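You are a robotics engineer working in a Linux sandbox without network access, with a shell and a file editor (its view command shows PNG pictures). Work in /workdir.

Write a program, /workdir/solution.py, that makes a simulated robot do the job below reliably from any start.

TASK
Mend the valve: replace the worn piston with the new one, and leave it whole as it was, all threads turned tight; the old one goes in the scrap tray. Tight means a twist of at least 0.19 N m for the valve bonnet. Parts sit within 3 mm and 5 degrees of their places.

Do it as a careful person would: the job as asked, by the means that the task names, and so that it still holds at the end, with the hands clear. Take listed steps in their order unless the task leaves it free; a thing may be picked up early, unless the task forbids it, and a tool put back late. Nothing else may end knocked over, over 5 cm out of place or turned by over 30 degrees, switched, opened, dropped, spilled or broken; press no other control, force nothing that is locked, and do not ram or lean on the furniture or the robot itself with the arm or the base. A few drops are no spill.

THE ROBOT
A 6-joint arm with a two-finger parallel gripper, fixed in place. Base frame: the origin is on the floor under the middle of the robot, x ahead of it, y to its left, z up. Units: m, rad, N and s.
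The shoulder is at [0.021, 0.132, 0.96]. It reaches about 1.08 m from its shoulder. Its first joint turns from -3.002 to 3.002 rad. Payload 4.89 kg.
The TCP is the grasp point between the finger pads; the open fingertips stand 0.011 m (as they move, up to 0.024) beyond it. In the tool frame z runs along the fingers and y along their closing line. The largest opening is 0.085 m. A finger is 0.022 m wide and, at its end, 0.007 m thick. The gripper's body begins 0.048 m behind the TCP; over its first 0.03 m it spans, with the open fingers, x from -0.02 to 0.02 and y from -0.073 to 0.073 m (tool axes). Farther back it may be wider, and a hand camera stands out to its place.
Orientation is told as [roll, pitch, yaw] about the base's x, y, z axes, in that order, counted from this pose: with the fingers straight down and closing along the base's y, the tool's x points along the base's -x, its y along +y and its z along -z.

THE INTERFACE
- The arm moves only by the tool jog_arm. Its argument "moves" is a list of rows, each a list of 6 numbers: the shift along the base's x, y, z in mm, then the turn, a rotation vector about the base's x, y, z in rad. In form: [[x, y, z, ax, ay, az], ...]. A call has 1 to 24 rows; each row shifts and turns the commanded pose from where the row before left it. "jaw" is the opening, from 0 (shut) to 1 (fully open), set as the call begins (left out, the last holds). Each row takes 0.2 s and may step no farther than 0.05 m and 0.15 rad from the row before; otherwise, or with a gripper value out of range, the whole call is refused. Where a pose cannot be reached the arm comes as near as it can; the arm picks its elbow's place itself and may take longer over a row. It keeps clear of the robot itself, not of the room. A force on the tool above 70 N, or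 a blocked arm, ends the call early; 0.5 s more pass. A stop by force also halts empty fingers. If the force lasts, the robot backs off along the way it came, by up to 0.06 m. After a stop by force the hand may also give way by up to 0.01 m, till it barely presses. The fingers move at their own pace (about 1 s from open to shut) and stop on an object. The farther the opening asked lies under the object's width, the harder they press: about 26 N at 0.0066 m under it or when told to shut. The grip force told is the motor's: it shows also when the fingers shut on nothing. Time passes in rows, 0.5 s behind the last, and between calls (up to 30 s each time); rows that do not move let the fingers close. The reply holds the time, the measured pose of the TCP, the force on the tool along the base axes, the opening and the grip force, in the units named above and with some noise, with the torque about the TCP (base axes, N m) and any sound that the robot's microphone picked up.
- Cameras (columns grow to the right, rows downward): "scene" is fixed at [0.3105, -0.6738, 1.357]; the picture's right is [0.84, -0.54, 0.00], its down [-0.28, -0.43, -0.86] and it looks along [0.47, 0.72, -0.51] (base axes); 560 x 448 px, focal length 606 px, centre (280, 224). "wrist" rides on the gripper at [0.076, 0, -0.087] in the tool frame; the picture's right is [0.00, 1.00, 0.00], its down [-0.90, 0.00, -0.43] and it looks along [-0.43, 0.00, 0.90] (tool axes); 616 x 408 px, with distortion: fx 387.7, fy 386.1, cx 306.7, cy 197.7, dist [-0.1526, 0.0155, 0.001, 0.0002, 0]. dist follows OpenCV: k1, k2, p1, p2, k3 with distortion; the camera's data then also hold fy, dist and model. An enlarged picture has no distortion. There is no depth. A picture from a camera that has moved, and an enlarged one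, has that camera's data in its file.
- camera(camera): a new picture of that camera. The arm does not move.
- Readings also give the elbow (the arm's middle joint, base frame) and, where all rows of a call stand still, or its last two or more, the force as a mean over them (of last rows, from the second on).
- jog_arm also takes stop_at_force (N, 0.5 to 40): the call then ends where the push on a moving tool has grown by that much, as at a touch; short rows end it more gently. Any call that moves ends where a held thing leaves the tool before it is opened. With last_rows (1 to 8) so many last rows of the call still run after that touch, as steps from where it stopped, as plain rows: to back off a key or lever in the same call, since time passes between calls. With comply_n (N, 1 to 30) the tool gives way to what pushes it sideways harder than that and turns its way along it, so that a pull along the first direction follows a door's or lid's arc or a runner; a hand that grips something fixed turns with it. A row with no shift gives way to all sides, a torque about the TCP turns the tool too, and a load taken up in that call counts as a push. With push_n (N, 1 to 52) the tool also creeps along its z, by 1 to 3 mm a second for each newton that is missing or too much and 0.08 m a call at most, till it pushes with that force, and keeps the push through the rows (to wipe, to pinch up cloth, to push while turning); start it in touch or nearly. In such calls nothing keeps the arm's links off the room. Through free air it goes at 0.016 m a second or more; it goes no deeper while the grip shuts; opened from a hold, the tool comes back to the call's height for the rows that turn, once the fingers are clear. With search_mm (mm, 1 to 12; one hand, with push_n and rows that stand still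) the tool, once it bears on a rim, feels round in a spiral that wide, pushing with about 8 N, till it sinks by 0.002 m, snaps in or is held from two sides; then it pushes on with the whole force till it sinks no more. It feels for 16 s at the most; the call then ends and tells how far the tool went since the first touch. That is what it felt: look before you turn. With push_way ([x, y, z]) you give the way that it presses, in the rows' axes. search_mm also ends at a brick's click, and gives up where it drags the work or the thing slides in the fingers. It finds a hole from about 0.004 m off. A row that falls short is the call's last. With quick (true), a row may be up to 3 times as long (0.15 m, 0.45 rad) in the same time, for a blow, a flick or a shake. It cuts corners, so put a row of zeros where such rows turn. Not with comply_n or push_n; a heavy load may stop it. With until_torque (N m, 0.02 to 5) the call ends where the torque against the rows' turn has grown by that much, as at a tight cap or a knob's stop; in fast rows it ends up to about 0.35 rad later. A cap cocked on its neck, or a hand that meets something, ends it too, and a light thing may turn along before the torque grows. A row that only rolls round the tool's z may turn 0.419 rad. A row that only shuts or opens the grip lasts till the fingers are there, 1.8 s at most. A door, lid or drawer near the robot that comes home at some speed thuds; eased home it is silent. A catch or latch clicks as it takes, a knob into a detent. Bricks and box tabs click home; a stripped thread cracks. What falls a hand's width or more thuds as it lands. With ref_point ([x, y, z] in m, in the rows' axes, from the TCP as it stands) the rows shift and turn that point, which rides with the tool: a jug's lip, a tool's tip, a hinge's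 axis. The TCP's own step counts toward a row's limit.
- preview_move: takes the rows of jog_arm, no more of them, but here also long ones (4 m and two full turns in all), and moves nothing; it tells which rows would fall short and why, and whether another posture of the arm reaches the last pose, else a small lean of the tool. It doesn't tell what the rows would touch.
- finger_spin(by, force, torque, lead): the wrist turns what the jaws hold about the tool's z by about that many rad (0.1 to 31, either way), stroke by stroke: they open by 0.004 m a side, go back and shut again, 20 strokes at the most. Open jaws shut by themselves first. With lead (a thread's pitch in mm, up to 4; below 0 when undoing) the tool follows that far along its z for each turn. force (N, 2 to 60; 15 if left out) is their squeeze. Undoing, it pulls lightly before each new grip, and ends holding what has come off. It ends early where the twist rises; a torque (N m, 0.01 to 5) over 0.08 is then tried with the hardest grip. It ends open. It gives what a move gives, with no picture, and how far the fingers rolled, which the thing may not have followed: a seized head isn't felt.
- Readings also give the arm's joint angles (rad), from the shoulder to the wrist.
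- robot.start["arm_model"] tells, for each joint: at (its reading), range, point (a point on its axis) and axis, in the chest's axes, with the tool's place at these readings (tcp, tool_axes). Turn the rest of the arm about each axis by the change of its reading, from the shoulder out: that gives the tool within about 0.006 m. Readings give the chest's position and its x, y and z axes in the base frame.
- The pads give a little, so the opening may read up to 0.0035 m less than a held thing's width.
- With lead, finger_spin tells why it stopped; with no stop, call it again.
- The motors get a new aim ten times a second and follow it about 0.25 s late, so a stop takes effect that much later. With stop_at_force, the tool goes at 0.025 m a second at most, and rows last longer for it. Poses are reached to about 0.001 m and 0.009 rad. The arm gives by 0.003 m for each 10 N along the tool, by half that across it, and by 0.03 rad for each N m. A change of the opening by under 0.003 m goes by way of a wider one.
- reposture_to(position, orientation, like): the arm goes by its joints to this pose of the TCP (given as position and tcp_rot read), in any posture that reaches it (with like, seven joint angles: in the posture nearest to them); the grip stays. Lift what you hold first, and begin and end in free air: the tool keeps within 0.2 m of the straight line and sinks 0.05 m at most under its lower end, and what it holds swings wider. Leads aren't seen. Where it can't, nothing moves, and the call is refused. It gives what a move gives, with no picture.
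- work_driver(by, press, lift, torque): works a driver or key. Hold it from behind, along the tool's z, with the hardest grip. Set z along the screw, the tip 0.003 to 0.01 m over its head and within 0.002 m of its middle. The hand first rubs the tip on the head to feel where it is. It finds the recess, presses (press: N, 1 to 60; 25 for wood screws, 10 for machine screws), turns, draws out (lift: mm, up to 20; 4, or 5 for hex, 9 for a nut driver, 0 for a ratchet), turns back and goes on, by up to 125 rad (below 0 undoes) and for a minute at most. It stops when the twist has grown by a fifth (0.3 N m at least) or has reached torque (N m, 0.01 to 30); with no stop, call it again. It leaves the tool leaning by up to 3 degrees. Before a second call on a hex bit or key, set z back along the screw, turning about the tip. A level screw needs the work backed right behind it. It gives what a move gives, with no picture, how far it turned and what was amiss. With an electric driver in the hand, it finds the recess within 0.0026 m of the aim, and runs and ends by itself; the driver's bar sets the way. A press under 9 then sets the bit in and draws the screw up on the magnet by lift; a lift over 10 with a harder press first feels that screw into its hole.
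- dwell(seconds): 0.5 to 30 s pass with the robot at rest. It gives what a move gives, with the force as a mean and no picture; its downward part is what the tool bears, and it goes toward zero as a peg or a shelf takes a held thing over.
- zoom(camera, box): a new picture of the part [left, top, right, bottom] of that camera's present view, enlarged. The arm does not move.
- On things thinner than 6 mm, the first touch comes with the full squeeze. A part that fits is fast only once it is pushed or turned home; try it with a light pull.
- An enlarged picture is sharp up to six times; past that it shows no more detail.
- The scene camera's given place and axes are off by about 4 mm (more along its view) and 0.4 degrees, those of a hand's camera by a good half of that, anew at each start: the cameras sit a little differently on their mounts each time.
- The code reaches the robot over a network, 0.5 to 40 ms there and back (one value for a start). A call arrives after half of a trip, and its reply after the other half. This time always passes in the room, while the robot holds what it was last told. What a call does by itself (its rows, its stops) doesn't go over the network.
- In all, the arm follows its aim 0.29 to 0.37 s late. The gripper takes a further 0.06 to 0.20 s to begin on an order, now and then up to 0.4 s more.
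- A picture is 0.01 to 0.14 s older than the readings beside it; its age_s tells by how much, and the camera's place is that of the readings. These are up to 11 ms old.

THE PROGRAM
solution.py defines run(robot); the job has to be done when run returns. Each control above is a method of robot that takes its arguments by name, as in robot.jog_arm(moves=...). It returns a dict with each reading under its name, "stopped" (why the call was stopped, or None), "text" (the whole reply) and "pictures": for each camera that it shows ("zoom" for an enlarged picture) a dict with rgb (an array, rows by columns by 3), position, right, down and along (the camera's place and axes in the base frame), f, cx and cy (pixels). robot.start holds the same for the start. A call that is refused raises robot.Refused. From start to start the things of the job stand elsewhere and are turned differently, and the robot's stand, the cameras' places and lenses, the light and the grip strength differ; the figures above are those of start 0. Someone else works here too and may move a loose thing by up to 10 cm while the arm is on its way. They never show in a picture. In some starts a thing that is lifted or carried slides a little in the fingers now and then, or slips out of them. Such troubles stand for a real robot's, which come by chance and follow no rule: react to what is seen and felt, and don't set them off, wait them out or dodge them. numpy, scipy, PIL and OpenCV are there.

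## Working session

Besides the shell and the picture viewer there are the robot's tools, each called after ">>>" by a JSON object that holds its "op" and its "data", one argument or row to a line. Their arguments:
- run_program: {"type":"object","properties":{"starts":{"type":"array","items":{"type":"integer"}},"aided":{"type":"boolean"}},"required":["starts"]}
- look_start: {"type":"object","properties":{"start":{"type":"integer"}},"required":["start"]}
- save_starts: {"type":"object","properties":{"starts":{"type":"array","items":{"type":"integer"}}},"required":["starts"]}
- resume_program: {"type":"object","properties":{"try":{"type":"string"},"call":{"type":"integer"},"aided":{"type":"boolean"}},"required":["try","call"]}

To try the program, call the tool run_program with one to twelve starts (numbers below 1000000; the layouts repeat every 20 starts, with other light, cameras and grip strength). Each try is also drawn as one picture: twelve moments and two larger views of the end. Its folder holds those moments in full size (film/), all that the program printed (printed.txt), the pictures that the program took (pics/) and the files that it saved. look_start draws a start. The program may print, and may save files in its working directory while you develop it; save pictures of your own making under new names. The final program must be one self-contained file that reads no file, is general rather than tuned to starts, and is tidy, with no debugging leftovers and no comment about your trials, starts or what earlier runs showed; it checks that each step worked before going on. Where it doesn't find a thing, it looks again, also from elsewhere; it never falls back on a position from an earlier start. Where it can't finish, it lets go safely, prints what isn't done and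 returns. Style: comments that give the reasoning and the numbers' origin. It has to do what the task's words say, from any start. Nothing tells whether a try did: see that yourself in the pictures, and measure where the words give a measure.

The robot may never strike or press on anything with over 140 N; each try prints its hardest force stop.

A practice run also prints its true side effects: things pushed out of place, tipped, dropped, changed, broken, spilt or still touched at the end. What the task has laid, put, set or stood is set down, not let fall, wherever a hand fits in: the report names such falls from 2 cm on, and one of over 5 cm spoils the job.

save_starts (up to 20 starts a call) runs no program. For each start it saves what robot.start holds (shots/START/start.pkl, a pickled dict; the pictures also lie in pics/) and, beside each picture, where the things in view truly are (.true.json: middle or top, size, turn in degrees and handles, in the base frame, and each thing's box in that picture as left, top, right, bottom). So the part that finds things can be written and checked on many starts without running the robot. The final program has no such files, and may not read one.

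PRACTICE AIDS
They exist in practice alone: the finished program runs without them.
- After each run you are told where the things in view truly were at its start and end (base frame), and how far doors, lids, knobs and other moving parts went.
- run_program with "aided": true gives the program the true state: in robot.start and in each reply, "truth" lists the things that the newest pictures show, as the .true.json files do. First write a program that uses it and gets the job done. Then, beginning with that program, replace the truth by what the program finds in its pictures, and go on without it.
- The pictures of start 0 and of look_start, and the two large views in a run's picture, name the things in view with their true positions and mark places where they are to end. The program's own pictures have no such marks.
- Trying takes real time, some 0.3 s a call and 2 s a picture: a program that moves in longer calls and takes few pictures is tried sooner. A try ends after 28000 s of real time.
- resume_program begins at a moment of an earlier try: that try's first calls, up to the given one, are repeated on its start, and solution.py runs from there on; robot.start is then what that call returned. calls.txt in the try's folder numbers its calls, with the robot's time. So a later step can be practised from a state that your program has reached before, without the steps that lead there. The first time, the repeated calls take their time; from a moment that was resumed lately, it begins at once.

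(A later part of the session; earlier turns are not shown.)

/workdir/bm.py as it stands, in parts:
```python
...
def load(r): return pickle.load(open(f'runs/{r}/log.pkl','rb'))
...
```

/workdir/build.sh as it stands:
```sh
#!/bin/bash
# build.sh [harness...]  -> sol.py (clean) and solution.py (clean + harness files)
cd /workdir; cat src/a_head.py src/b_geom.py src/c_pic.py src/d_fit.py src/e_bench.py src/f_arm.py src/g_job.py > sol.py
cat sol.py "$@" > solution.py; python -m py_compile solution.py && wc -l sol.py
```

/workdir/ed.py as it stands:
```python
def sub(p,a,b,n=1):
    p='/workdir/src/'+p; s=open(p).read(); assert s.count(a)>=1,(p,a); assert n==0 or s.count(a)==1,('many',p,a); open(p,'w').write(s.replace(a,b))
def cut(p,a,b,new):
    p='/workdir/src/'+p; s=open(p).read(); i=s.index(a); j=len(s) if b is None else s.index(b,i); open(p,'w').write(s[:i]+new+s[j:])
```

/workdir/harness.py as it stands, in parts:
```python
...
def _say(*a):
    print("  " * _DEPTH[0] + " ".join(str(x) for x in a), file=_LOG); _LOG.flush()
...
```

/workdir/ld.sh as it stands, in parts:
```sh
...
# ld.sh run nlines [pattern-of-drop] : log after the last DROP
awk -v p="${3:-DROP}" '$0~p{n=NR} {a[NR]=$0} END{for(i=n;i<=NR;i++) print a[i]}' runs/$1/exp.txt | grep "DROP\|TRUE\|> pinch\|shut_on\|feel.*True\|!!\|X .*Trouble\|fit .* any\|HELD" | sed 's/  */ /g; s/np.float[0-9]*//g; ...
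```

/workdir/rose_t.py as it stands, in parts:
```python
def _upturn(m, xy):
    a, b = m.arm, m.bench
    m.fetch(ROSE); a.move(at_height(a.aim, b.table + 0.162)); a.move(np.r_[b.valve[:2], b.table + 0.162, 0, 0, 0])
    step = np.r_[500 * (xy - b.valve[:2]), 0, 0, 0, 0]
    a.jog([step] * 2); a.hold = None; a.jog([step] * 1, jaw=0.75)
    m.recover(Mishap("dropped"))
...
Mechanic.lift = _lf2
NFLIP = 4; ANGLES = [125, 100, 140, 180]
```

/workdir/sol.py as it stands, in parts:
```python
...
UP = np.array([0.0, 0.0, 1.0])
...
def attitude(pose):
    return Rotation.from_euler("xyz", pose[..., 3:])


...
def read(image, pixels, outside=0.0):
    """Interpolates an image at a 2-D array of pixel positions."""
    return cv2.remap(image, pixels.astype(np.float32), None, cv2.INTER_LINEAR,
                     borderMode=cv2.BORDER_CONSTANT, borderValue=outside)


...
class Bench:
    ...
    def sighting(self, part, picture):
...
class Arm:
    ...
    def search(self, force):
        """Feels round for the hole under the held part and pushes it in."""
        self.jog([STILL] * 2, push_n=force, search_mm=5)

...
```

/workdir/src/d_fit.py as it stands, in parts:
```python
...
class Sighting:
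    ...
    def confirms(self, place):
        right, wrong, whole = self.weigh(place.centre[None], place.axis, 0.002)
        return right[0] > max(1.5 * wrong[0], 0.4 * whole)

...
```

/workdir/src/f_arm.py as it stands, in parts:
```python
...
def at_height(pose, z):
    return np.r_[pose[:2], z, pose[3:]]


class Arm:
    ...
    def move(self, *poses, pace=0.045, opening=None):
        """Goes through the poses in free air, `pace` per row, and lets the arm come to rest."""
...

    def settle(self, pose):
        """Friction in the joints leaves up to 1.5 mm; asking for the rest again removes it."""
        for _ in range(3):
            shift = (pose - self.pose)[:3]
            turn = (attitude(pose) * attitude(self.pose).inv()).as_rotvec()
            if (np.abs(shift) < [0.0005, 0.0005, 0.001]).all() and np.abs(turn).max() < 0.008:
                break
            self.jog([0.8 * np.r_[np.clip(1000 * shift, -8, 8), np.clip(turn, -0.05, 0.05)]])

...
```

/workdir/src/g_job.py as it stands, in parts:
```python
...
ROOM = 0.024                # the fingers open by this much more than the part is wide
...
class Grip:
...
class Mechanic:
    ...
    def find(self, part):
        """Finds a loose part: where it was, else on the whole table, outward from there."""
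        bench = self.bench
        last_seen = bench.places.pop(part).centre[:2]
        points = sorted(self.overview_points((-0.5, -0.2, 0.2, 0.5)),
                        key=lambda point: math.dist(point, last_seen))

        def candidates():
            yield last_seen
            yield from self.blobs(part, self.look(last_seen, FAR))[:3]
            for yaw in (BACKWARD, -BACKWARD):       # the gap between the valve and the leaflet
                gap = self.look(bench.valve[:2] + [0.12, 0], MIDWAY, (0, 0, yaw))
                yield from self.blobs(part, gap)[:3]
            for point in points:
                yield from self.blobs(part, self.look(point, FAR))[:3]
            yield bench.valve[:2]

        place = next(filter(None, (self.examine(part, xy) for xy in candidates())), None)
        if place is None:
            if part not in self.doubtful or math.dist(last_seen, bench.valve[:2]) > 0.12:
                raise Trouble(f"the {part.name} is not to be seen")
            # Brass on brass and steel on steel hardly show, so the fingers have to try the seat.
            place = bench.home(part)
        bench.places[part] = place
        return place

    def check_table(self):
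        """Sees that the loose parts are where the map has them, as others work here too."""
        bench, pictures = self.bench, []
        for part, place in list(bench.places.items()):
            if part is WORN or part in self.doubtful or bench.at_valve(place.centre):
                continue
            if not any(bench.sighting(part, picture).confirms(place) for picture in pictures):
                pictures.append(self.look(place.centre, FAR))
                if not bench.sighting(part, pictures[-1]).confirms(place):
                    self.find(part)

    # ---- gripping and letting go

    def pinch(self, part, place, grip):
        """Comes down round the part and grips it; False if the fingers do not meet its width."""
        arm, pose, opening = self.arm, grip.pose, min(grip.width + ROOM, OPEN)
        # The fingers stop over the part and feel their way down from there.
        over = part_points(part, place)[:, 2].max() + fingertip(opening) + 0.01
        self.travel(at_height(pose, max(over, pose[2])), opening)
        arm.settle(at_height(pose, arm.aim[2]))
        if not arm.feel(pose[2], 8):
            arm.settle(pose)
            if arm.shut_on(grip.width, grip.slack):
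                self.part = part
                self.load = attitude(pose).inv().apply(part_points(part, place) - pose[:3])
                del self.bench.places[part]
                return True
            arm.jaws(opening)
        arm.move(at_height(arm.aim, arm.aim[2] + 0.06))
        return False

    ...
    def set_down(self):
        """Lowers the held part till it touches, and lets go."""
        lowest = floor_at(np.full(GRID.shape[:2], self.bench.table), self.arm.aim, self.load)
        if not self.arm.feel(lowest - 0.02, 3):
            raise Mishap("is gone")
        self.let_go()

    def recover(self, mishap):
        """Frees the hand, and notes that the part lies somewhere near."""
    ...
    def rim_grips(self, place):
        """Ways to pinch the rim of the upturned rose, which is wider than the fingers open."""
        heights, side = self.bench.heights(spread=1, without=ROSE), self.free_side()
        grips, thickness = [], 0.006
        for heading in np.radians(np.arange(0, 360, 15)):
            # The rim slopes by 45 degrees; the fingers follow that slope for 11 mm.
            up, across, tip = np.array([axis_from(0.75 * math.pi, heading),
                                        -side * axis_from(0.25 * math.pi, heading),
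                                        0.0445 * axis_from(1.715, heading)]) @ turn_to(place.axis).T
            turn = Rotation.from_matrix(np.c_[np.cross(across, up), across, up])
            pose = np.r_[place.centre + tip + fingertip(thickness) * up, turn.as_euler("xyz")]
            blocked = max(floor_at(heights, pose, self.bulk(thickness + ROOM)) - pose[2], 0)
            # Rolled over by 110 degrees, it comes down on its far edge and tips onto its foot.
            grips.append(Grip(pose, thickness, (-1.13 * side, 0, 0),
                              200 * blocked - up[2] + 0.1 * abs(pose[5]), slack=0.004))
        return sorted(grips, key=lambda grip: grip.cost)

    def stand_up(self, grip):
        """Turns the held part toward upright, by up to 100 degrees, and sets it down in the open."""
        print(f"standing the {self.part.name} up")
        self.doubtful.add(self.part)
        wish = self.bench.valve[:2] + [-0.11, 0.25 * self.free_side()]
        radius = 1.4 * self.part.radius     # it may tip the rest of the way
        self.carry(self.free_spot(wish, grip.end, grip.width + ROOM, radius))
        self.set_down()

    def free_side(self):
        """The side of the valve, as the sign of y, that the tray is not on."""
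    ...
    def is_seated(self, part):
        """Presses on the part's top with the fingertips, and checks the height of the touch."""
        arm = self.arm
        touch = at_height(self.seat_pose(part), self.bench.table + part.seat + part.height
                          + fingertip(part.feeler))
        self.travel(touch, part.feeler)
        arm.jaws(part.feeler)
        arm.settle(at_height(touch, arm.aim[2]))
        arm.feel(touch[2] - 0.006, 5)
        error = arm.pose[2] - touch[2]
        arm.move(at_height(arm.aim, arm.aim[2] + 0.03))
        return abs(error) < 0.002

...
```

>>> {"op": "run_program", "data": {
  "starts": [0,2,3,4,7,9,10,19],
  "aided": true
}}

```text
start 0: the program ran to its end; ended at 240 s after 125 calls; force stops 0; side effects: none; picture: runs/032_start0/film.png
truly, at the start (base frame, m): new piston middle [0.694, -0.01, 0.771], turned 69.0 degrees; chrome rose middle [0.79, 0.1, 0.821], turned -90.0 degrees; push knob middle [0.79, 0.1, 0.848], turned -90.0 degrees; scrap top [0.782, -0.239, 0.744], turned -145.0 degrees
truly, at the end (base frame, m): new piston middle [0.694, -0.01, 0.771], turned 69.0 degrees; chrome rose middle [0.658, 0.006, 0.783], turned 179.0 degrees; valve bonnet middle [0.79, 0.1, 0.825], turned -90.0 degrees; push knob middle [0.7, 0.35, 0.752], turned -90.0 degrees; scrap top [0.782, -0.239, 0.744], turned -145.0 degrees; valve leaflet middle [1.036, 0.092, 0.873], turned -89.0 degrees; scrap tray middle [0.782, -0.239, 0.757], turned -145.0 degrees
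the rose dropped
Traceback (most recent call last):
  File "solution.py", line 1661, in run
    m.take_off(ROSE); _SHOT[0] = False
    ~~~~~~~~~~^^^^^^
  File "solution.py", line 1576, in g
    try: r = f(self, *a, **k)
             ~^^^^^^^^^^^^^^^
  File "solution.py", line 1446, in take_off
    self.check_table()
    ~~~~~~~~~~~~~~~~^^
  File "solution.py", line 1187, in check_table
    self.find(part)
    ~~~~~~~~~^^^^^^
  File "solution.py", line 1576, in g
    try: r = f(self, *a, **k)
             ~^^^^^^^^^^^^^^^
  File "solution.py", line 1172, in find
    raise Trouble(f"the {part.name} is not to be seen")
<run_path>.Trouble: the new piston is not to be seen

start 2: the program ran to its end; ended at 878 s after 318 calls; force stops 0; side effects: fv rose on the floor; picture: runs/032_start2/film.png
truly, at the start (base frame, m): new piston middle [0.619, -0.257, 0.771], turned -77.0 degrees; chrome rose middle [0.79, -0.1, 0.821], turned -90.0 degrees; push knob middle [0.79, -0.1, 0.848], turned -90.0 degrees; scrap top [0.799, -0.346, 0.744], turned -92.0 degrees
truly, at the end (base frame, m): new piston middle [0.619, -0.257, 0.771], turned -77.0 degrees; valve bonnet middle [0.79, -0.1, 0.825], turned -90.0 degrees; scrap top [0.799, -0.346, 0.744], turned -92.0 degrees; valve leaflet middle [1.02, -0.148, 0.873], turned -89.0 degrees; scrap tray middle [0.799, -0.346, 0.757], turned -92.0 degrees
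the rose dropped
Traceback (most recent call last):
  File "solution.py", line 1661, in run
    m.take_off(ROSE); _SHOT[0] = False
    ~~~~~~~~~~^^^^^^
  File "solution.py", line 1576, in g
    try: r = f(self, *a, **k)
             ~^^^^^^^^^^^^^^^
  File "solution.py", line 1447, in take_off
    self.fetch(part)
    ~~~~~~~~~~^^^^^^
  File "solution.py", line 1576, in g
    try: r = f(self, *a, **k)
             ~^^^^^^^^^^^^^^^
  File "solution.py", line 1275, in fetch
    raise Trouble(f"the {part.name} cannot be gripped")
<run_path>.Trouble: the rose cannot be gripped

start 3: the program ran to its end; ended at 861 s after 313 calls; force stops 0; side effects: none; picture: runs/032_start3/film.png
truly, at the start (base frame, m): new piston middle [0.55, -0.158, 0.771], turned 104.0 degrees; chrome rose middle [0.74, -0.05, 0.821], turned -90.0 degrees; push knob middle [0.74, -0.05, 0.848], turned -90.0 degrees; scrap top [0.703, -0.313, 0.744], turned -55.0 degrees
truly, at the end (base frame, m): new piston middle [0.549, -0.159, 0.771], turned 104.0 degrees; chrome rose middle [0.606, 0.056, 0.754], turned -23.0 degrees; valve bonnet middle [0.74, -0.05, 0.825], turned -90.0 degrees; push knob middle [0.651, 0.202, 0.752], turned -90.0 degrees; scrap top [0.703, -0.313, 0.744], turned -55.0 degrees; valve leaflet middle [0.952, -0.033, 0.873], turned -102.0 degrees; scrap tray middle [0.703, -0.313, 0.757], turned -55.0 degrees
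the rose dropped
standing the rose up
the rose dropped
the rose dropped
standing the rose up
the rose dropped

start 4: the program ran to its end; ended at 1033 s after 369 calls; force stops 0; side effects: none; picture: runs/032_start4/film.png
truly, at the start (base frame, m): new piston middle [0.593, -0.254, 0.771], turned 83.0 degrees; chrome rose middle [0.74, -0.05, 0.821], turned -90.0 degrees; push knob middle [0.74, -0.05, 0.848], turned -90.0 degrees; scrap top [0.792, -0.329, 0.744], turned 91.0 degrees
truly, at the end (base frame, m): new piston middle [0.593, -0.254, 0.771], turned 83.0 degrees; chrome rose middle [0.609, 0.057, 0.754], turned -146.0 degrees; valve bonnet middle [0.74, -0.05, 0.825], turned -90.0 degrees; push knob middle [0.651, 0.2, 0.752], turned -88.0 degrees; scrap top [0.792, -0.329, 0.744], turned 91.0 degrees
the rose dropped
standing the rose up
the rose dropped
standing the rose up
the rose dropped
standing the rose up
the rose dropped
standing the rose up

start 7: the program ran to its end; ended at 999 s after 367 calls; force stops 0; side effects: none; picture: runs/032_start7/film.png
truly, at the start (base frame, m): new piston middle [0.677, -0.068, 0.771], turned -36.0 degrees; chrome rose middle [0.79, -0.1, 0.821], turned -90.0 degrees; push knob middle [0.79, -0.1, 0.848], turned -90.0 degrees; scrap top [0.896, -0.342, 0.744], turned -77.0 degrees
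truly, at the end (base frame, m): new piston middle [0.677, -0.061, 0.771], turned 1.0 degrees; chrome rose middle [0.655, 0.024, 0.754], turned -98.0 degrees; valve bonnet middle [0.79, -0.1, 0.825], turned -90.0 degrees; push knob middle [0.705, 0.15, 0.752], turned -89.0 degrees; scrap top [0.896, -0.342, 0.744], turned -77.0 degrees; valve leaflet middle [1.027, 0.007, 0.873], turned -108.0 degrees
the rose dropped
standing the rose up
standing the rose up
the rose slipped
standing the rose up
the rose dropped
standing the rose up
the rose dropped
standing the rose up
the rose dropped

start 9: the program ran to its end; ended at 356 s after 152 calls; force stops 0; side effects: none; picture: runs/032_start9/film.png
truly, at the start (base frame, m): new piston middle [0.659, -0.201, 0.771], turned -56.0 degrees; chrome rose middle [0.84, -0.05, 0.821], turned -90.0 degrees; push knob middle [0.84, -0.05, 0.848], turned -90.0 degrees; scrap top [0.854, -0.364, 0.744], turned -79.0 degrees
truly, at the end (base frame, m): new piston middle [0.659, -0.201, 0.771], turned -56.0 degrees; chrome rose middle [0.705, 0.055, 0.754], turned 54.0 degrees; valve bonnet middle [0.84, -0.05, 0.825], turned -90.0 degrees; push knob middle [0.75, 0.201, 0.752], turned -95.0 degrees; valve leaflet middle [1.061, 0.057, 0.873], turned -97.0 degrees
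the rose dropped
standing the rose up
 line 1660, in run
    _say("UPTURN"); _upturn(m, xy); _say("UPTURNED"); _SHOT[0] = False
                    ~~~~~~~^^^^^^^
  File "solution.py", line 1650, in _upturn
    m.fetch(ROSE); a.move(at_height(a.aim, b.table + 0.162)); a.move(np.r_[b.valve[:2], b.table + 0.162, 0, 0, 0])
                   ~~~~~~^^^^^^^^^^^^^^^^^^^^^^^^^^^^^^^^^^^
  File "solution.py", line 876, in move
    if self.jog(rows[first:first + 24], **options):
       ~~~~~~~~^^^^^^^^^^^^^^^^^^^^^^^^^^^^^^^^^^^
  File "solution.py", line 1591, in _jog2
    try: return _jog(self, rows, **o)
                ~~~~^^^^^^^^^^^^^^^^^
  File "solution.py", line 861, in jog
    raise Mishap("slipped")
<run_path>.Mishap: slipped

start 10: the program ran to its end; ended at 799 s after 310 calls; force stops 0; side effects: none; picture: runs/032_start10/film.png
truly, at the start (base frame, m): new piston middle [0.523, -0.107, 0.771], turned -158.0 degrees; chrome rose middle [0.69, 0.0, 0.821], turned -90.0 degrees; push knob middle [0.69, 0.0, 0.848], turned -90.0 degrees; scrap top [0.644, -0.262, 0.744], turned 128.0 degrees
truly, at the end (base frame, m): new piston middle [0.521, -0.108, 0.771], turned -162.0 degrees; chrome rose middle [0.559, 0.107, 0.754], turned 81.0 degrees; valve bonnet middle [0.69, 0.0, 0.825], turned -90.0 degrees; push knob middle [0.6, 0.251, 0.752], turned -90.0 degrees; scrap top [0.644, -0.262, 0.744], turned 128.0 degrees; valve leaflet middle [0.916, -0.027, 0.873], turned -93.0 degrees; scrap tray middle [0.644, -0.262, 0.757], turned 128.0 degrees
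the rose dropped
standing the rose up
the rose dropped
the rose dropped
standing the rose up
the rose dropped
standing the rose up

start 19: the program ran to its end; ended at 901 s after 341 calls; force stops 0; side effects: none; picture: runs/032_start19/film.png
truly, at the start (base frame, m): new piston middle [0.72, -0.186, 0.771], turned -8.0 degrees; chrome rose middle [0.89, -0.1, 0.821], turned -90.0 degrees; push knob middle [0.89, -0.1, 0.848], turned -90.0 degrees; scrap top [0.829, -0.344, 0.744], turned -58.0 degrees
truly, at the end (base frame, m): new piston middle [0.719, -0.187, 0.771], turned -7.0 degrees; chrome rose middle [0.757, 0.003, 0.754], turned -125.0 degrees; valve bonnet middle [0.89, -0.1, 0.825], turned -90.0 degrees; push knob middle [0.801, 0.151, 0.752], turned -90.0 degrees; scrap top [0.829, -0.344, 0.744], turned -58.0 degrees; scrap tray middle [0.829, -0.344, 0.757], turned -58.0 degrees; valve leaflet middle [1.136, -0.113, 0.873], turned -79.0 degrees
the rose dropped
standing the rose up
the rose dropped
standing the rose up
the rose dropped
standing the rose up
the rose dropped
standing the rose up
```

```bash
cd /workdir && cat > rt.py <<'E'
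import sys,glob,re,bm,numpy as np
for d in sorted(glob.glob('runs/'+sys.argv[1]+'_*')):
    L=bm.load(d[5:]); V=L['bench']['valve']; ls=[l.strip() for l in open(d+'/exp.txt')]; pic=None; want=None; n=0
    for l in ls:
        if l.startswith('ANGLE'): want=l[6:]; print(); print(d[9:],want,end=' ')
        if l.startswith('UPTURNED'): n=1
        if l.startswith('UPTURN') and not l.startswith('UPTURNED'): n=0
        if l.startswith('pic '): pic=int(l.split()[1])
        if l.startswith('TRUE rose') and n:
            t=L['pics'][pic]['truth']['chrome rose']; e=np.abs(np.array(re.search(r'\[(.*)\]',l).group(1).split(),float)).max()
            print((str(np.round((np.array(t['centre'])-V[:3])*1000).astype(int)) if n==1 else '')+f"t{t['tilt']}"+('(err %.0f)'%e if e>3 else ''),end=' '); n+=1
print()
E
python rt.py 032
```

```text
start0 125 0.045 
start10 125 0.022 [-149   17   13]t180 t0 t0 
start10 100 0.04 [-180 -108   37]t9 t0 
start10 140 0.04 [-184  -13   13]t180 t0 t0 
start10 180 0.017 [-92  13  13]t180 t0 t0 
start19 125 0.043 [-166   30   13]t180 t0 t0 
start19 100 0.038 [-147   49   13]t180 t0 t0 
start19 140 0.038 [-186  -14   13]t180 t0 t0 
start19 180 0.025 [-181   59   13]t180 t0 t0 
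start2 125 0.041 
start3 125 0.015 [-160    2   13]t180 t0 t0 
start3 100 0.017 [ 1 -1 91]t21(err 22) t16 t0 
start3 140 0.042 [-140  -47   13]t180 t0 t0 
start3 180 0.018 [-136  143   13]t0 t0 
start4 125 0.026 [-172   18   13]t180 t0 t0 
start4 100 0.03 [-146  -11   13]t180 t0 t0 
start4 140 0.017 [-118  -98   13]t180 t0 t0 
start4 180 0.033 [-162   12   13]t180 t0 t0 
start7 125 0.025 [-187  -80   13]t180 t173 t177 t0 t0 
start7 100 0.044 [-35  81  41]t36 t0 t0 
start7 140 0.028 [-143  -72   13]t180 t0 t0 
start7 180 0.037 [-155 -176   13]t0 t0 
start9 125 0.023 [-92 -51  13]t180 t0 t0 
start9 100 0.03 
```

View /workdir/runs/032_start0/film.png

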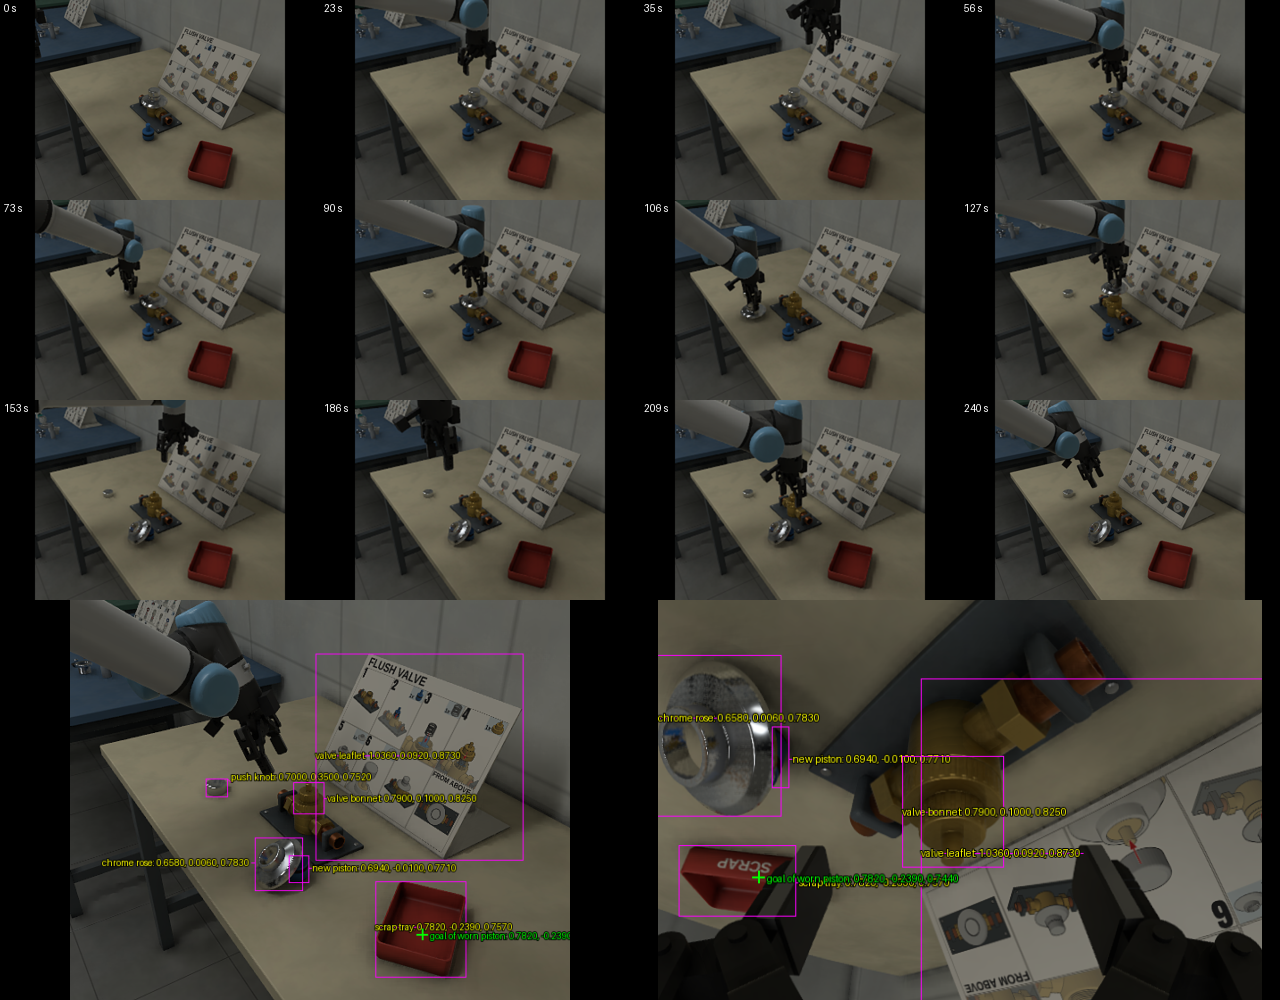

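```bash
cd /workdir && for r in 032_start7; do grep "UPTURNED\|TRUE rose\|> pinch\|shut_on\|feel.*True\|HELD\|!!\|X \|carry" runs/$r/exp.txt | awk '/UPTURNED/{f=1} f' | sed 's/  */ /g; s/np.float[0-9]*//g; s/| t[0-9.]*//; s/> pinch rose P([^)]*)//' | cut -c1-150 | head -24; echo; done; grep -h "HELD rose.*tilt [5-9][0-9]" runs/032_*/exp.txt | awk '{print $NF}' | tr '\n' ' '
```

```text
UPTURNED
 TRUE rose err mm [ 0.3 -0.2 0.7] tilt 180 yaw 139.0
  G([ 0.595 -0.241 0.778 0.786 0.014 -0.14 ] w0.006 end [0 0] c-0.7)
 < shut_on 0.0060 0.0040 = True  p[ 0.5947 -0.2407 0.778 0.782 0.014 -0.141 ] o0.0048 F[-0.8, 0.1, -0.1] Tz0.01
 < carry [ 0.65 0.25 0.8438 -1.13 0. 0. ] = None  p[ 0.6522 0.251 0.857 -1.129 0. -0.006 ] o0.0048 F[-0.5, -0.1, -0.5] Tz0.02
 HELD rose [-0. -9.7 2.7] tilt 73
 < feel 0.8238 3 = True  p[ 0.6522 0.2512 0.8436 -1.129 0. -0.006 ] o0.0048 F[-1.1, 0.0, 0.5] Tz-0.01
 TRUE rose err mm [ 0.2 -0.7 -0.4] tilt 173 yaw 137.0
  G([ 0.656 0.09 0.781 0.777 -0.122 0.141] w0.006 end [0 0] c-0.7)
 < shut_on 0.0060 0.0040 = True  p[ 0.6559 0.0901 0.7813 0.777 -0.12 0.138 ] o0.0057 F[0.5, 0.9, -0.1] Tz-0.01
 X carry [ 0.65 0.25 0.8438 -1.13 0. 0. ] Mishap('slipped')  p[ 0.6516 0.251 0.8625 -1.126 0. -0.001 ] o0.0004 F[0.3, 0.0, 0.9] Tz-0.03
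 X stand_up Mishap('slipped')  p[ 0.6516 0.251 0.8625 -1.126 0. -0.001 ] o0.0004 F[0.3, 0.0, 0.9] Tz-0.03
 X fetch Mishap('slipped')  p[ 0.6516 0.251 0.8625 -1.126 0. -0.001 ] o0.0004 F[0.3, 0.0, 0.9] Tz-0.03
 !! ['stopped in row 1: the held thing left the tool; the commanded pose is now the measured one']  p[ 0.6517 0.251 0.8625 -1.126 0. -0.003 ] o0.0004 
 TRUE rose err mm [-0.4 0.3 -0.5] tilt 177 yaw 125.0
  G([ 0.644 0.09 0.779 0.777 -0.047 0.096] w0.006 end [0 0] c-0.7)
 < shut_on 0.0060 0.0040 = True  p[ 0.6446 0.0902 0.7791 0.777 -0.047 0.096 ] o0.0053 F[0.1, 0.0, 0.3] Tz0.01
 < carry [ 0.65 0.25 0.8438 -1.13 0. 0. ] = None  p[ 0.6497 0.2495 0.862 -1.129 -0.007 -0.002 ] o0.0057 F[0.7, 0.9, -0.9] Tz0.01
 HELD rose [ 1. -9.2 3.7] tilt 73
 < feel 0.8238 3 = True  p[ 0.6509 0.25 0.8437 -1.127 -0.007 -0.001 ] o0.0057 F[-0.2, 0.6, 0.5] Tz-0.01
 TRUE rose err mm [ 0.1 -0. 1.3] tilt 0 yaw -123.0
  G([0.651 0.258 0.781 0. 0. 0. ] w0.050 end None c0.0)
 < shut_on 0.0500 0.0030 = True  p[ 0.6512 0.2582 0.7804 -0.001 -0.002 0. ] o0.05 F[0.5, -0.3, -0.3] Tz0.01
 < carry [0.655 0.025 0.7808 0. 0. 0. ] = None  p[ 0.6541 0.0268 0.7918 -0.001 -0.002 0. ] o0.05 F[-0.2, -0.2, -1.5] Tz-0.02

73 72 72 73 73 72 73 72 73 73 72 73 73 73 73 72 73 
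```

```bash
cd /workdir && python - <<'E'
from ed import *
sub('f_arm.py','''    def settle(self, pose):''','''    def retreat(self, distance):
        """Draws the hand back along its fingers."""
        self.move(self.aim + np.r_[distance * attitude(self.aim).apply(UP), 0, 0, 0])

    def settle(self, pose):''')
sub('g_job.py','        arm.move(at_height(arm.aim, arm.aim[2] + 0.06))\n','        arm.retreat(0.06)\n')
sub('g_job.py','        arm.move(at_height(arm.aim, arm.aim[2] + 0.03))\n','        arm.retreat(0.03)\n')
sub('g_job.py','''grip.width + ROOM, radius))
        self.set_down()
''','''grip.width + ROOM, radius))
        self.set_down()
        self.arm.retreat(0.03)
''')
sub('g_job.py','''            # Rolled over by 110 degrees, it comes down on its far edge and tips onto its foot.
            grips.append(Grip(pose, thickness, (-1.13 * side, 0, 0),''','''            # Rolled over by 115 degrees, it comes down on its far edge and tips onto its foot.
            grips.append(Grip(pose, thickness, (-1.22 * side, 0, 0),''')
sub('g_job.py','last_seen = bench.places.pop(part).centre[:2]','last_seen = bench.places[part].centre[:2]')
sub('g_job.py','''                if not bench.sighting(part, pictures[-1]).confirms(place):
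                    self.find(part)
''','''                if not bench.sighting(part, pictures[-1]).confirms(place):
                    with contextlib.suppress(Trouble):      # a fallen part may be lying over it
                        self.find(part)
''')
s=open('rose_t.py').read()
s=s.replace("ANGLES = [125, 100, 140, 180]","ANGLES = [180, 0, 20, -20]").replace('''            _say("UPTURN"); _upturn(m, xy);''','''            _say("UPTURN")
            try: _upturn(m, xy)
            except Mishap as e: m.recover(e)
            pass;''')
open('rose_t.py','w').write(s)
E
./build.sh harness.py rose_t.py
```

```text
1552 sol.py
```

>>> {"op": "run_program", "data": {
  "starts": [0,2,5,8,11,13,15,17],
  "aided": true
}}

```text
start 0: the program ran to its end; ended at 1181 s after 419 calls; force stops 0; side effects: fv rose is still touched; picture: runs/033_start0/film.png
truly, at the start (base frame, m): new piston middle [0.694, -0.01, 0.771], turned 69.0 degrees; chrome rose middle [0.79, 0.1, 0.821], turned -90.0 degrees; push knob middle [0.79, 0.1, 0.848], turned -90.0 degrees; scrap top [0.782, -0.239, 0.744], turned -145.0 degrees
truly, at the end (base frame, m): new piston middle [0.694, -0.01, 0.771], turned 69.0 degrees; chrome rose middle [0.659, 0.228, 0.793], turned -139.0 degrees; valve bonnet middle [0.79, 0.1, 0.825], turned -90.0 degrees; push knob middle [0.7, 0.351, 0.752], turned -90.0 degrees; scrap top [0.782, -0.239, 0.744], turned -145.0 degrees; valve leaflet middle [1.036, 0.092, 0.873], turned -89.0 degrees
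the rose dropped
standing the rose up
the rose dropped
standing the rose up
standing the rose up
standing the rose up
standing the rose up
standing the rose up
standing the rose up
standing the rose up
standing the rose up
standing the rose up
standing the rose up
Traceback (most recent call last):
  File "solution.py", line 1670, in run
    m.take_off(ROSE); _SHOT[0] = False
    ~~~~~~~~~~^^^^^^
  File "solution.py", line 1582, in g
    try: r = f(self, *a, **k)
             ~^^^^^^^^^^^^^^^
  File "solution.py", line 1453, in take_off
    self.fetch(part)
    ~~~~~~~~~~^^^^^^
  File "solution.py", line 1582, in g
    try: r = f(self, *a, **k)
             ~^^^^^^^^^^^^^^^
  File "solution.py", line 1280, in fetch
    raise Trouble(f"the {part.name} cannot be gripped")
<run_path>.Trouble: the rose cannot be gripped

start 2: the program ran to its end; ended at 895 s after 318 calls; force stops 0; side effects: fv rose is still touched; picture: runs/033_start2/film.png
truly, at the start (base frame, m): new piston middle [0.619, -0.257, 0.771], turned -77.0 degrees; chrome rose middle [0.79, -0.1, 0.821], turned -90.0 degrees; push knob middle [0.79, -0.1, 0.848], turned -90.0 degrees; scrap top [0.799, -0.346, 0.744], turned -92.0 degrees
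truly, at the end (base frame, m): new piston middle [0.619, -0.257, 0.771], turned -77.0 degrees; chrome rose middle [0.654, 0.247, 0.793], turned 57.0 degrees; valve bonnet middle [0.79, -0.1, 0.825], turned -90.0 degrees; push knob middle [0.699, 0.151, 0.752], turned -90.0 degrees; scrap top [0.799, -0.346, 0.744], turned -92.0 degrees
the rose dropped
standing the rose up
standing the rose up
standing the rose up
standing the rose up
standing the rose up
standing the rose up
standing the rose up
standing the rose up
standing the rose up
standing the rose up
Traceback (most recent call last):
  File "solution.py", line 1670, in run
    m.take_off(ROSE); _SHOT[0] = False
    ~~~~~~~~~~^^^^^^
  File "solution.py", line 1582, in g
    try: r = f(self, *a, **k)
             ~^^^^^^^^^^^^^^^
  File "solution.py", line 1453, in take_off
    self.fetch(part)
    ~~~~~~~~~~^^^^^^
  File "solution.py", line 1582, in g
    try: r = f(self, *a, **k)
             ~^^^^^^^^^^^^^^^
  File "solution.py", line 1280, in fetch
    raise Trouble(f"the {part.name} cannot be gripped")
<run_path>.Trouble: the rose cannot be gripped

start 5: the program ran to its end; ended at 1750 s after 631 calls; force stops 0; side effects: fv rose is still touched; picture: runs/033_start5/film.png
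truly, at the start (base frame, m): new piston middle [0.623, -0.25, 0.771], turned 89.0 degrees; chrome rose middle [0.74, 0.05, 0.821], turned -90.0 degrees; push knob middle [0.74, 0.05, 0.848], turned -90.0 degrees; scrap top [0.747, -0.2, 0.744], turned -72.0 degrees
truly, at the end (base frame, m): new piston middle [0.623, -0.25, 0.771], turned 89.0 degrees; chrome rose middle [0.607, 0.393, 0.793], turned 180.0 degrees; valve bonnet middle [0.74, 0.05, 0.825], turned -90.0 degrees; push knob middle [0.66, 0.287, 0.752], turned -77.0 degrees; scrap top [0.747, -0.2, 0.744], turned -72.0 degrees
the rose dropped
standing the rose up
the rose dropped
standing the rose up
standing the rose up
standing the rose up
standing the rose up
the rose dropped
the rose dropped
standing the rose up
standing the rose up
standing the rose up
standing the rose up
standing the rose up
standing the rose up
standing the rose up
standing the rose up
standing the rose up
standing the rose up
Traceback (most recent call last):
  File "solution.py", line 1670, in run
    m.take_off(ROSE); _SHOT[0] = False
    ~~~~~~~~~~^^^^^^
  File "solution.py", line 1582, in g
    try: r = f(self, *a, **k)
             ~^^^^^^^^^^^^^^^
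  File "solution.py", line 1453, in take_off
    self.fetch(part)
    ~~~~~~~~~~^^^^^^
  File "solution.py", line 1582, in g
    try: r = f(self, *a, **k)
             ~^^^^^^^^^^^^^^^
  File "solution.py", line 1280, in fetch
    raise Trouble(f"the {part.name} cannot be gripped")
<run_path>.Trouble: the rose cannot be gripped

start 8: the program ran to its end; ended at 3057 s after 1030 calls; force stops 0; side effects: fv rose is still touched; picture: runs/033_start8/film.png
truly, at the start (base frame, m): new piston middle [0.674, -0.188, 0.771], turned 99.0 degrees; chrome rose middle [0.74, 0.0, 0.821], turned -90.0 degrees; push knob middle [0.74, 0.0, 0.848], turned -90.0 degrees; scrap top [0.772, -0.311, 0.744], turned -93.0 degrees
truly, at the end (base frame, m): new piston middle [0.674, -0.188, 0.771], turned 99.0 degrees; chrome rose middle [0.613, 0.325, 0.793], turned -56.0 degrees; valve bonnet middle [0.74, 0.0, 0.825], turned -90.0 degrees; push knob middle [0.664, 0.232, 0.752], turned -89.0 degrees; scrap top [0.772, -0.311, 0.744], turned -93.0 degrees
the rose slipped
the rose dropped
standing the rose up
standing the rose up
standing the rose up
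standing the rose up
standing the rose up
standing the rose up
standing the rose up
the rose slipped
standing the rose up
standing the rose up
standing the rose up
the rose slipped
standing the rose up
standing the rose up
standing the rose up
standing the rose up
standing the rose up
standing the rose up
standing the rose up
standing the rose up
the rose slipped
standing the rose up
standing the rose up
standing the rose up
standing the rose up
standing the rose up
standing the rose up
standing the rose up
the rose slipped
standing the rose up
standing the rose up
standing the rose up
standing the rose up
standing the rose up
standing the rose up
standing the rose up
standing the rose up
standing the rose up
standing the rose up
Traceback (most recent call last):
  File "solution.py", line 1670, in run
    m.take_off(ROSE); _SHOT[0] = False
    ~~~~~~~~~~^^^^^^
  File "solution.py", line 1582, in g
    try: r = f(self, *a, **k)
             ~^^^^^^^^^^^^^^^
  File "solution.py", line 1453, in take_off
    self.fetch(part)
    ~~~~~~~~~~^^^^^^
  File "solution.py", line 1582, in g
    try: r = f(self, *a, **k)
             ~^^^^^^^^^^^^^^^
  File "solution.py", line 1280, in fetch
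    raise Trouble(f"the {part.name} cannot be gripped")
<run_path>.Trouble: the rose cannot be gripped

start 11: the program ran to its end; ended at 2394 s after 846 calls; force stops 0; side effects: fv rose is still touched; picture: runs/033_start11/film.png
truly, at the start (base frame, m): new piston middle [0.698, -0.111, 0.771], turned 175.0 degrees; chrome rose middle [0.79, 0.05, 0.821], turned -90.0 degrees; push knob middle [0.79, 0.05, 0.848], turned -90.0 degrees; scrap top [0.87, -0.251, 0.744], turned 40.0 degrees
truly, at the end (base frame, m): new piston middle [0.698, -0.111, 0.771], turned 175.0 degrees; chrome rose middle [0.651, 0.185, 0.793], turned 121.0 degrees; valve bonnet middle [0.79, 0.05, 0.825], turned -90.0 degrees; push knob middle [0.701, 0.302, 0.752], turned -90.0 degrees; scrap top [0.87, -0.259, 0.744], turned 38.0 degrees; valve leaflet middle [1.022, 0.166, 0.873], turned -74.0 degrees
the rose dropped
standing the rose up
standing the rose up
standing the rose up
standing the rose up
the rose slipped
standing the rose up
standing the rose up
standing the rose up
standing the rose up
the rose slipped
standing the rose up
standing the rose up
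standing the rose up
standing the rose up
the rose dropped
standing the rose up
the rose dropped
the rose dropped
standing the rose up
the rose slipped
standing the rose up
standing the rose up
standing the rose up
standing the rose up
standing the rose up
standing the rose up
standing the rose up
standing the rose up
standing the rose up
standing the rose up
Traceback (most recent call last):
  File "solution.py", line 1670, in run
    m.take_off(ROSE); _SHOT[0] = False
    ~~~~~~~~~~^^^^^^
  File "solution.py", line 1582, in g
    try: r = f(self, *a, **k)
             ~^^^^^^^^^^^^^^^
  File "solution.py", line 1453, in take_off
    self.fetch(part)
    ~~~~~~~~~~^^^^^^
  File "solution.py", line 1582, in g
    try: r = f(self, *a, **k)
             ~^^^^^^^^^^^^^^^
  File "solution.py", line 1280, in fetch
    raise Trouble(f"the {part.name} cannot be gripped")
<run_path>.Trouble: the rose cannot be gripped

start 13: the program ran to its end; ended at 929 s after 324 calls; force stops 0; side effects: fv rose is still touched; picture: runs/033_start13/film.png
truly, at the start (base frame, m): new piston middle [0.69, -0.22, 0.771], turned -83.0 degrees; chrome rose middle [0.74, -0.05, 0.821], turned -90.0 degrees; push knob middle [0.74, -0.05, 0.848], turned -90.0 degrees; scrap top [0.79, -0.32, 0.744], turned -90.0 degrees; scrap tray middle [0.79, -0.32, 0.757], turned -90.0 degrees
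truly, at the end (base frame, m): new piston middle [0.69, -0.22, 0.771], turned -83.0 degrees; chrome rose middle [0.604, 0.286, 0.793], turned 28.0 degrees; valve bonnet middle [0.74, -0.05, 0.825], turned -90.0 degrees; push knob middle [0.652, 0.199, 0.752], turned -89.0 degrees; scrap top [0.79, -0.32, 0.744], turned -90.0 degrees
the rose dropped
standing the rose up
standing the rose up
standing the rose up
standing the rose up
standing the rose up
standing the rose up
standing the rose up
standing the rose up
standing the rose up
standing the rose up
Traceback (most recent call last):
  File "solution.py", line 1670, in run
    m.take_off(ROSE); _SHOT[0] = False
    ~~~~~~~~~~^^^^^^
  File "solution.py", line 1582, in g
    try: r = f(self, *a, **k)
             ~^^^^^^^^^^^^^^^
  File "solution.py", line 1453, in take_off
    self.fetch(part)
    ~~~~~~~~~~^^^^^^
  File "solution.py", line 1582, in g
    try: r = f(self, *a, **k)
             ~^^^^^^^^^^^^^^^
  File "solution.py", line 1280, in fetch
    raise Trouble(f"the {part.name} cannot be gripped")
<run_path>.Trouble: the rose cannot be gripped

start 15: the program ran to its end; ended at 1051 s after 346 calls; force stops 0; side effects: none; picture: runs/033_start15/film.png
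truly, at the start (base frame, m): new piston middle [0.667, -0.109, 0.771], turned -19.0 degrees; chrome rose middle [0.79, 0.05, 0.821], turned -90.0 degrees; push knob middle [0.79, 0.05, 0.848], turned -90.0 degrees; scrap top [0.779, -0.209, 0.744], turned -91.0 degrees
truly, at the end (base frame, m): new piston middle [0.667, -0.109, 0.771], turned -19.0 degrees; chrome rose middle [0.588, 0.275, 0.754], turned -78.0 degrees; valve bonnet middle [0.79, 0.05, 0.825], turned -90.0 degrees; push knob middle [0.707, 0.295, 0.752], turned -93.0 degrees; scrap top [0.779, -0.209, 0.744], turned -91.0 degrees
the rose dropped
standing the rose up
standing the rose up
the rose slipped
standing the rose up
standing the rose up
Traceback (most recent call last):
  File "solution.py", line 1670, in run
    m.take_off(ROSE); _SHOT[0] = False
    ~~~~~~~~~~^^^^^^
  File "solution.py", line 1582, in g
    try: r = f(self, *a, **k)
             ~^^^^^^^^^^^^^^^
  File "solution.py", line 1453, in take_off
    self.fetch(part)
    ~~~~~~~~~~^^^^^^
  File "solution.py", line 1582, in g
    try: r = f(self, *a, **k)
             ~^^^^^^^^^^^^^^^
  File "solution.py", line 1280, in fetch
    raise Trouble(f"the {part.name} cannot be gripped")
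<run_path>.Trouble: the rose cannot be gripped

start 17: the program ran to its end; ended at 953 s after 339 calls; force stops 0; side effects: fv rose is still touched; fv bonnet is still touched; picture: runs/033_start17/film.png
truly, at the start (base frame, m): new piston middle [0.889, 0.105, 0.771], turned -87.0 degrees; chrome rose middle [0.79, 0.05, 0.821], turned -90.0 degrees; push knob middle [0.79, 0.05, 0.848], turned -90.0 degrees; scrap top [0.752, -0.238, 0.744], turned -73.0 degrees
truly, at the end (base frame, m): chrome rose middle [0.904, -0.266, 0.794], turned -89.0 degrees; valve bonnet middle [0.79, 0.05, 0.825], turned -90.0 degrees; push knob middle [0.7, 0.3, 0.752], turned -90.0 degrees; scrap top [0.752, -0.238, 0.744], turned -73.0 degrees; scrap tray middle [0.752, -0.238, 0.757], turned -73.0 degrees; valve leaflet middle [1.039, 0.066, 0.873], turned -86.0 degrees
the rose dropped
standing the rose up
standing the rose up
standing the rose up
standing the rose up
standing the rose up
standing the rose up
standing the rose up
standing the rose up
standing the rose up
Traceback (most recent call last):
  File "solution.py", line 1670, in run
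    m.take_off(ROSE); _SHOT[0] = False
    ~~~~~~~~~~^^^^^^
  File "solution.py", line 1582, in g
    try: r = f(self, *a, **k)
             ~^^^^^^^^^^^^^^^
  File "solution.py", line 1453, in take_off
    self.fetch(part)
    ~~~~~~~~~~^^^^^^
  File "solution.py", line 1582, in g
    try: r = f(self, *a, **k)
             ~^^^^^^^^^^^^^^^
  File "solution.py", line 1280, in fetch
    raise Trouble(f"the {part.name} cannot be gripped")
<run_path>.Trouble: the rose cannot be gripped
```

```bash
cd /workdir && python rt.py 033 | cut -c1-200; grep "UPTURNED\|TRUE rose\|> pinch\|shut_on\|feel.*True\|HELD\|!!\|X \|carry" runs/033_start13/exp.txt | awk '/UPTURNED/{f=1} f' | sed 's/  */ /g; s/np.float[0-9]*//g; s/| t[0-9.]*//; s/> pinch rose P([^)]*)//' | cut -c1-150 | head -9; python - <<'E'
from PIL import Image
import glob
ims=[]
for r in ('13','2','0'):
    fs=sorted(glob.glob(f'/workdir/runs/033_start{r}/film/*'))
    print(len(fs),fs[-3:])
E
```

```text
start0 180 0.045 [-52 -15  51]t66 t0 t0 
start0 0 0.038 [96  1 13]t180 t180 t180 t180 t180 t180 t180 t180 t180 t180 
start11 180 0.032 [-148   21   13]t180 t180 t180 t180 t180 t180 t180 t180 t180 t180 t180 t180 t0 t0 
start11 0 0.043 [39  2 59]t65 t0 t0 
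start11 20 0.04 [ 103 -158   13]t0 t0 
start11 -20 0.032 [113  30  13]t180 t180 t180 t180 t180 t180 t180 t180 t180 t180 t180 
start13 180 0.018 [-145   -4   13]t180 t180 t172 t180 t180 t180 t180 t180 t180 t180 
start15 180 0.038 [-143   12   13]t180 t180 t180 t180 t180(err 128) t180(err 129) t180(err 129) t180(err 132) t180(err 128) t180(err 127) t180(err 131) t180(err 126) 
start17 180 0.029 [-135   30   14]t180(err 22) t180 t180 t180 t180 t180 t180 t180 t180 t180 
start2 180 0.041 [-160   18   13]t180 t180 t174 t180 t180 t180 t180 t180 t180 t173 
start5 180 0.045 [-39   2  60]t67 t0 t0 
start5 0 0.018 [132  10  13]t180(err 7) t180 t180 t180 t180 t0 t0 
start5 20 0.035 [ 121 -157   13]t0 t0 
start5 -20 0.041 [120 -25  13]t180 t180 t180 t180 t180 t180 t180 t180 t180 t180 
start8 180 0.037 [-133   99   13]t0 t0 
start8 0 0.023 [130  14  13]t180(err 39) t180 t180 t180 t180 t180 t180 t174 t173 t180 t180 t174 t180 t172 t180 t180 t180 t180 t180 t180 t180 t180 t180 t180 t180 t180 t180 t180 t180 t180 t171 t180 t180
UPTURNED
 TRUE rose err mm [-0. -0.2 0.9] tilt 180 yaw -61.0
  G([ 0.601 -0.115 0.778 0.787 0.004 0.098] w0.006 end [0 0] c-0.7)
 < shut_on 0.0060 0.0040 = True  p[ 0.6015 -0.1153 0.7774 0.792 0.003 0.1 ] o0.0061 F[0.7, -0.2, 0.1] Tz0.01
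 < carry [ 0.605 0.305 0.8395 -1.22 0. 0. ] = None  p[ 0.6045 0.306 0.8547 -1.222 0.002 0. ] o0.0061 F[0.2, -0.6, -0.3] Tz-0.01
 HELD rose [-0.4 -9.9 4.8] tilt 66
 < feel 0.8195 3 = True  p[ 0.6056 0.3062 0.8391 -1.222 0. 0. ] o0.0061 F[0.2, 1.1, -1.5] Tz-0.01
 TRUE rose err mm [0.3 0.1 0.8] tilt 180 yaw -67.0
  G([ 0.6 0.232 0.778 0.788 -0.003 -0.155] w0.006 end [0 0] c-0.7)
12 ['/workdir/runs/033_start13/film/09_571s.png', '/workdir/runs/033_start13/film/10_725s.png', '/workdir/runs/033_start13/film/11_929s.png']
12 ['/workdir/runs/033_start2/film/09_575s.png', '/workdir/runs/033_start2/film/10_724s.png', '/workdir/runs/033_start2/film/11_895s.png']
12 ['/workdir/runs/033_start0/film/09_742s.png', '/workdir/runs/033_start0/film/10_1084s.png', '/workdir/runs/033_start0/film/11_1181s.png']
```

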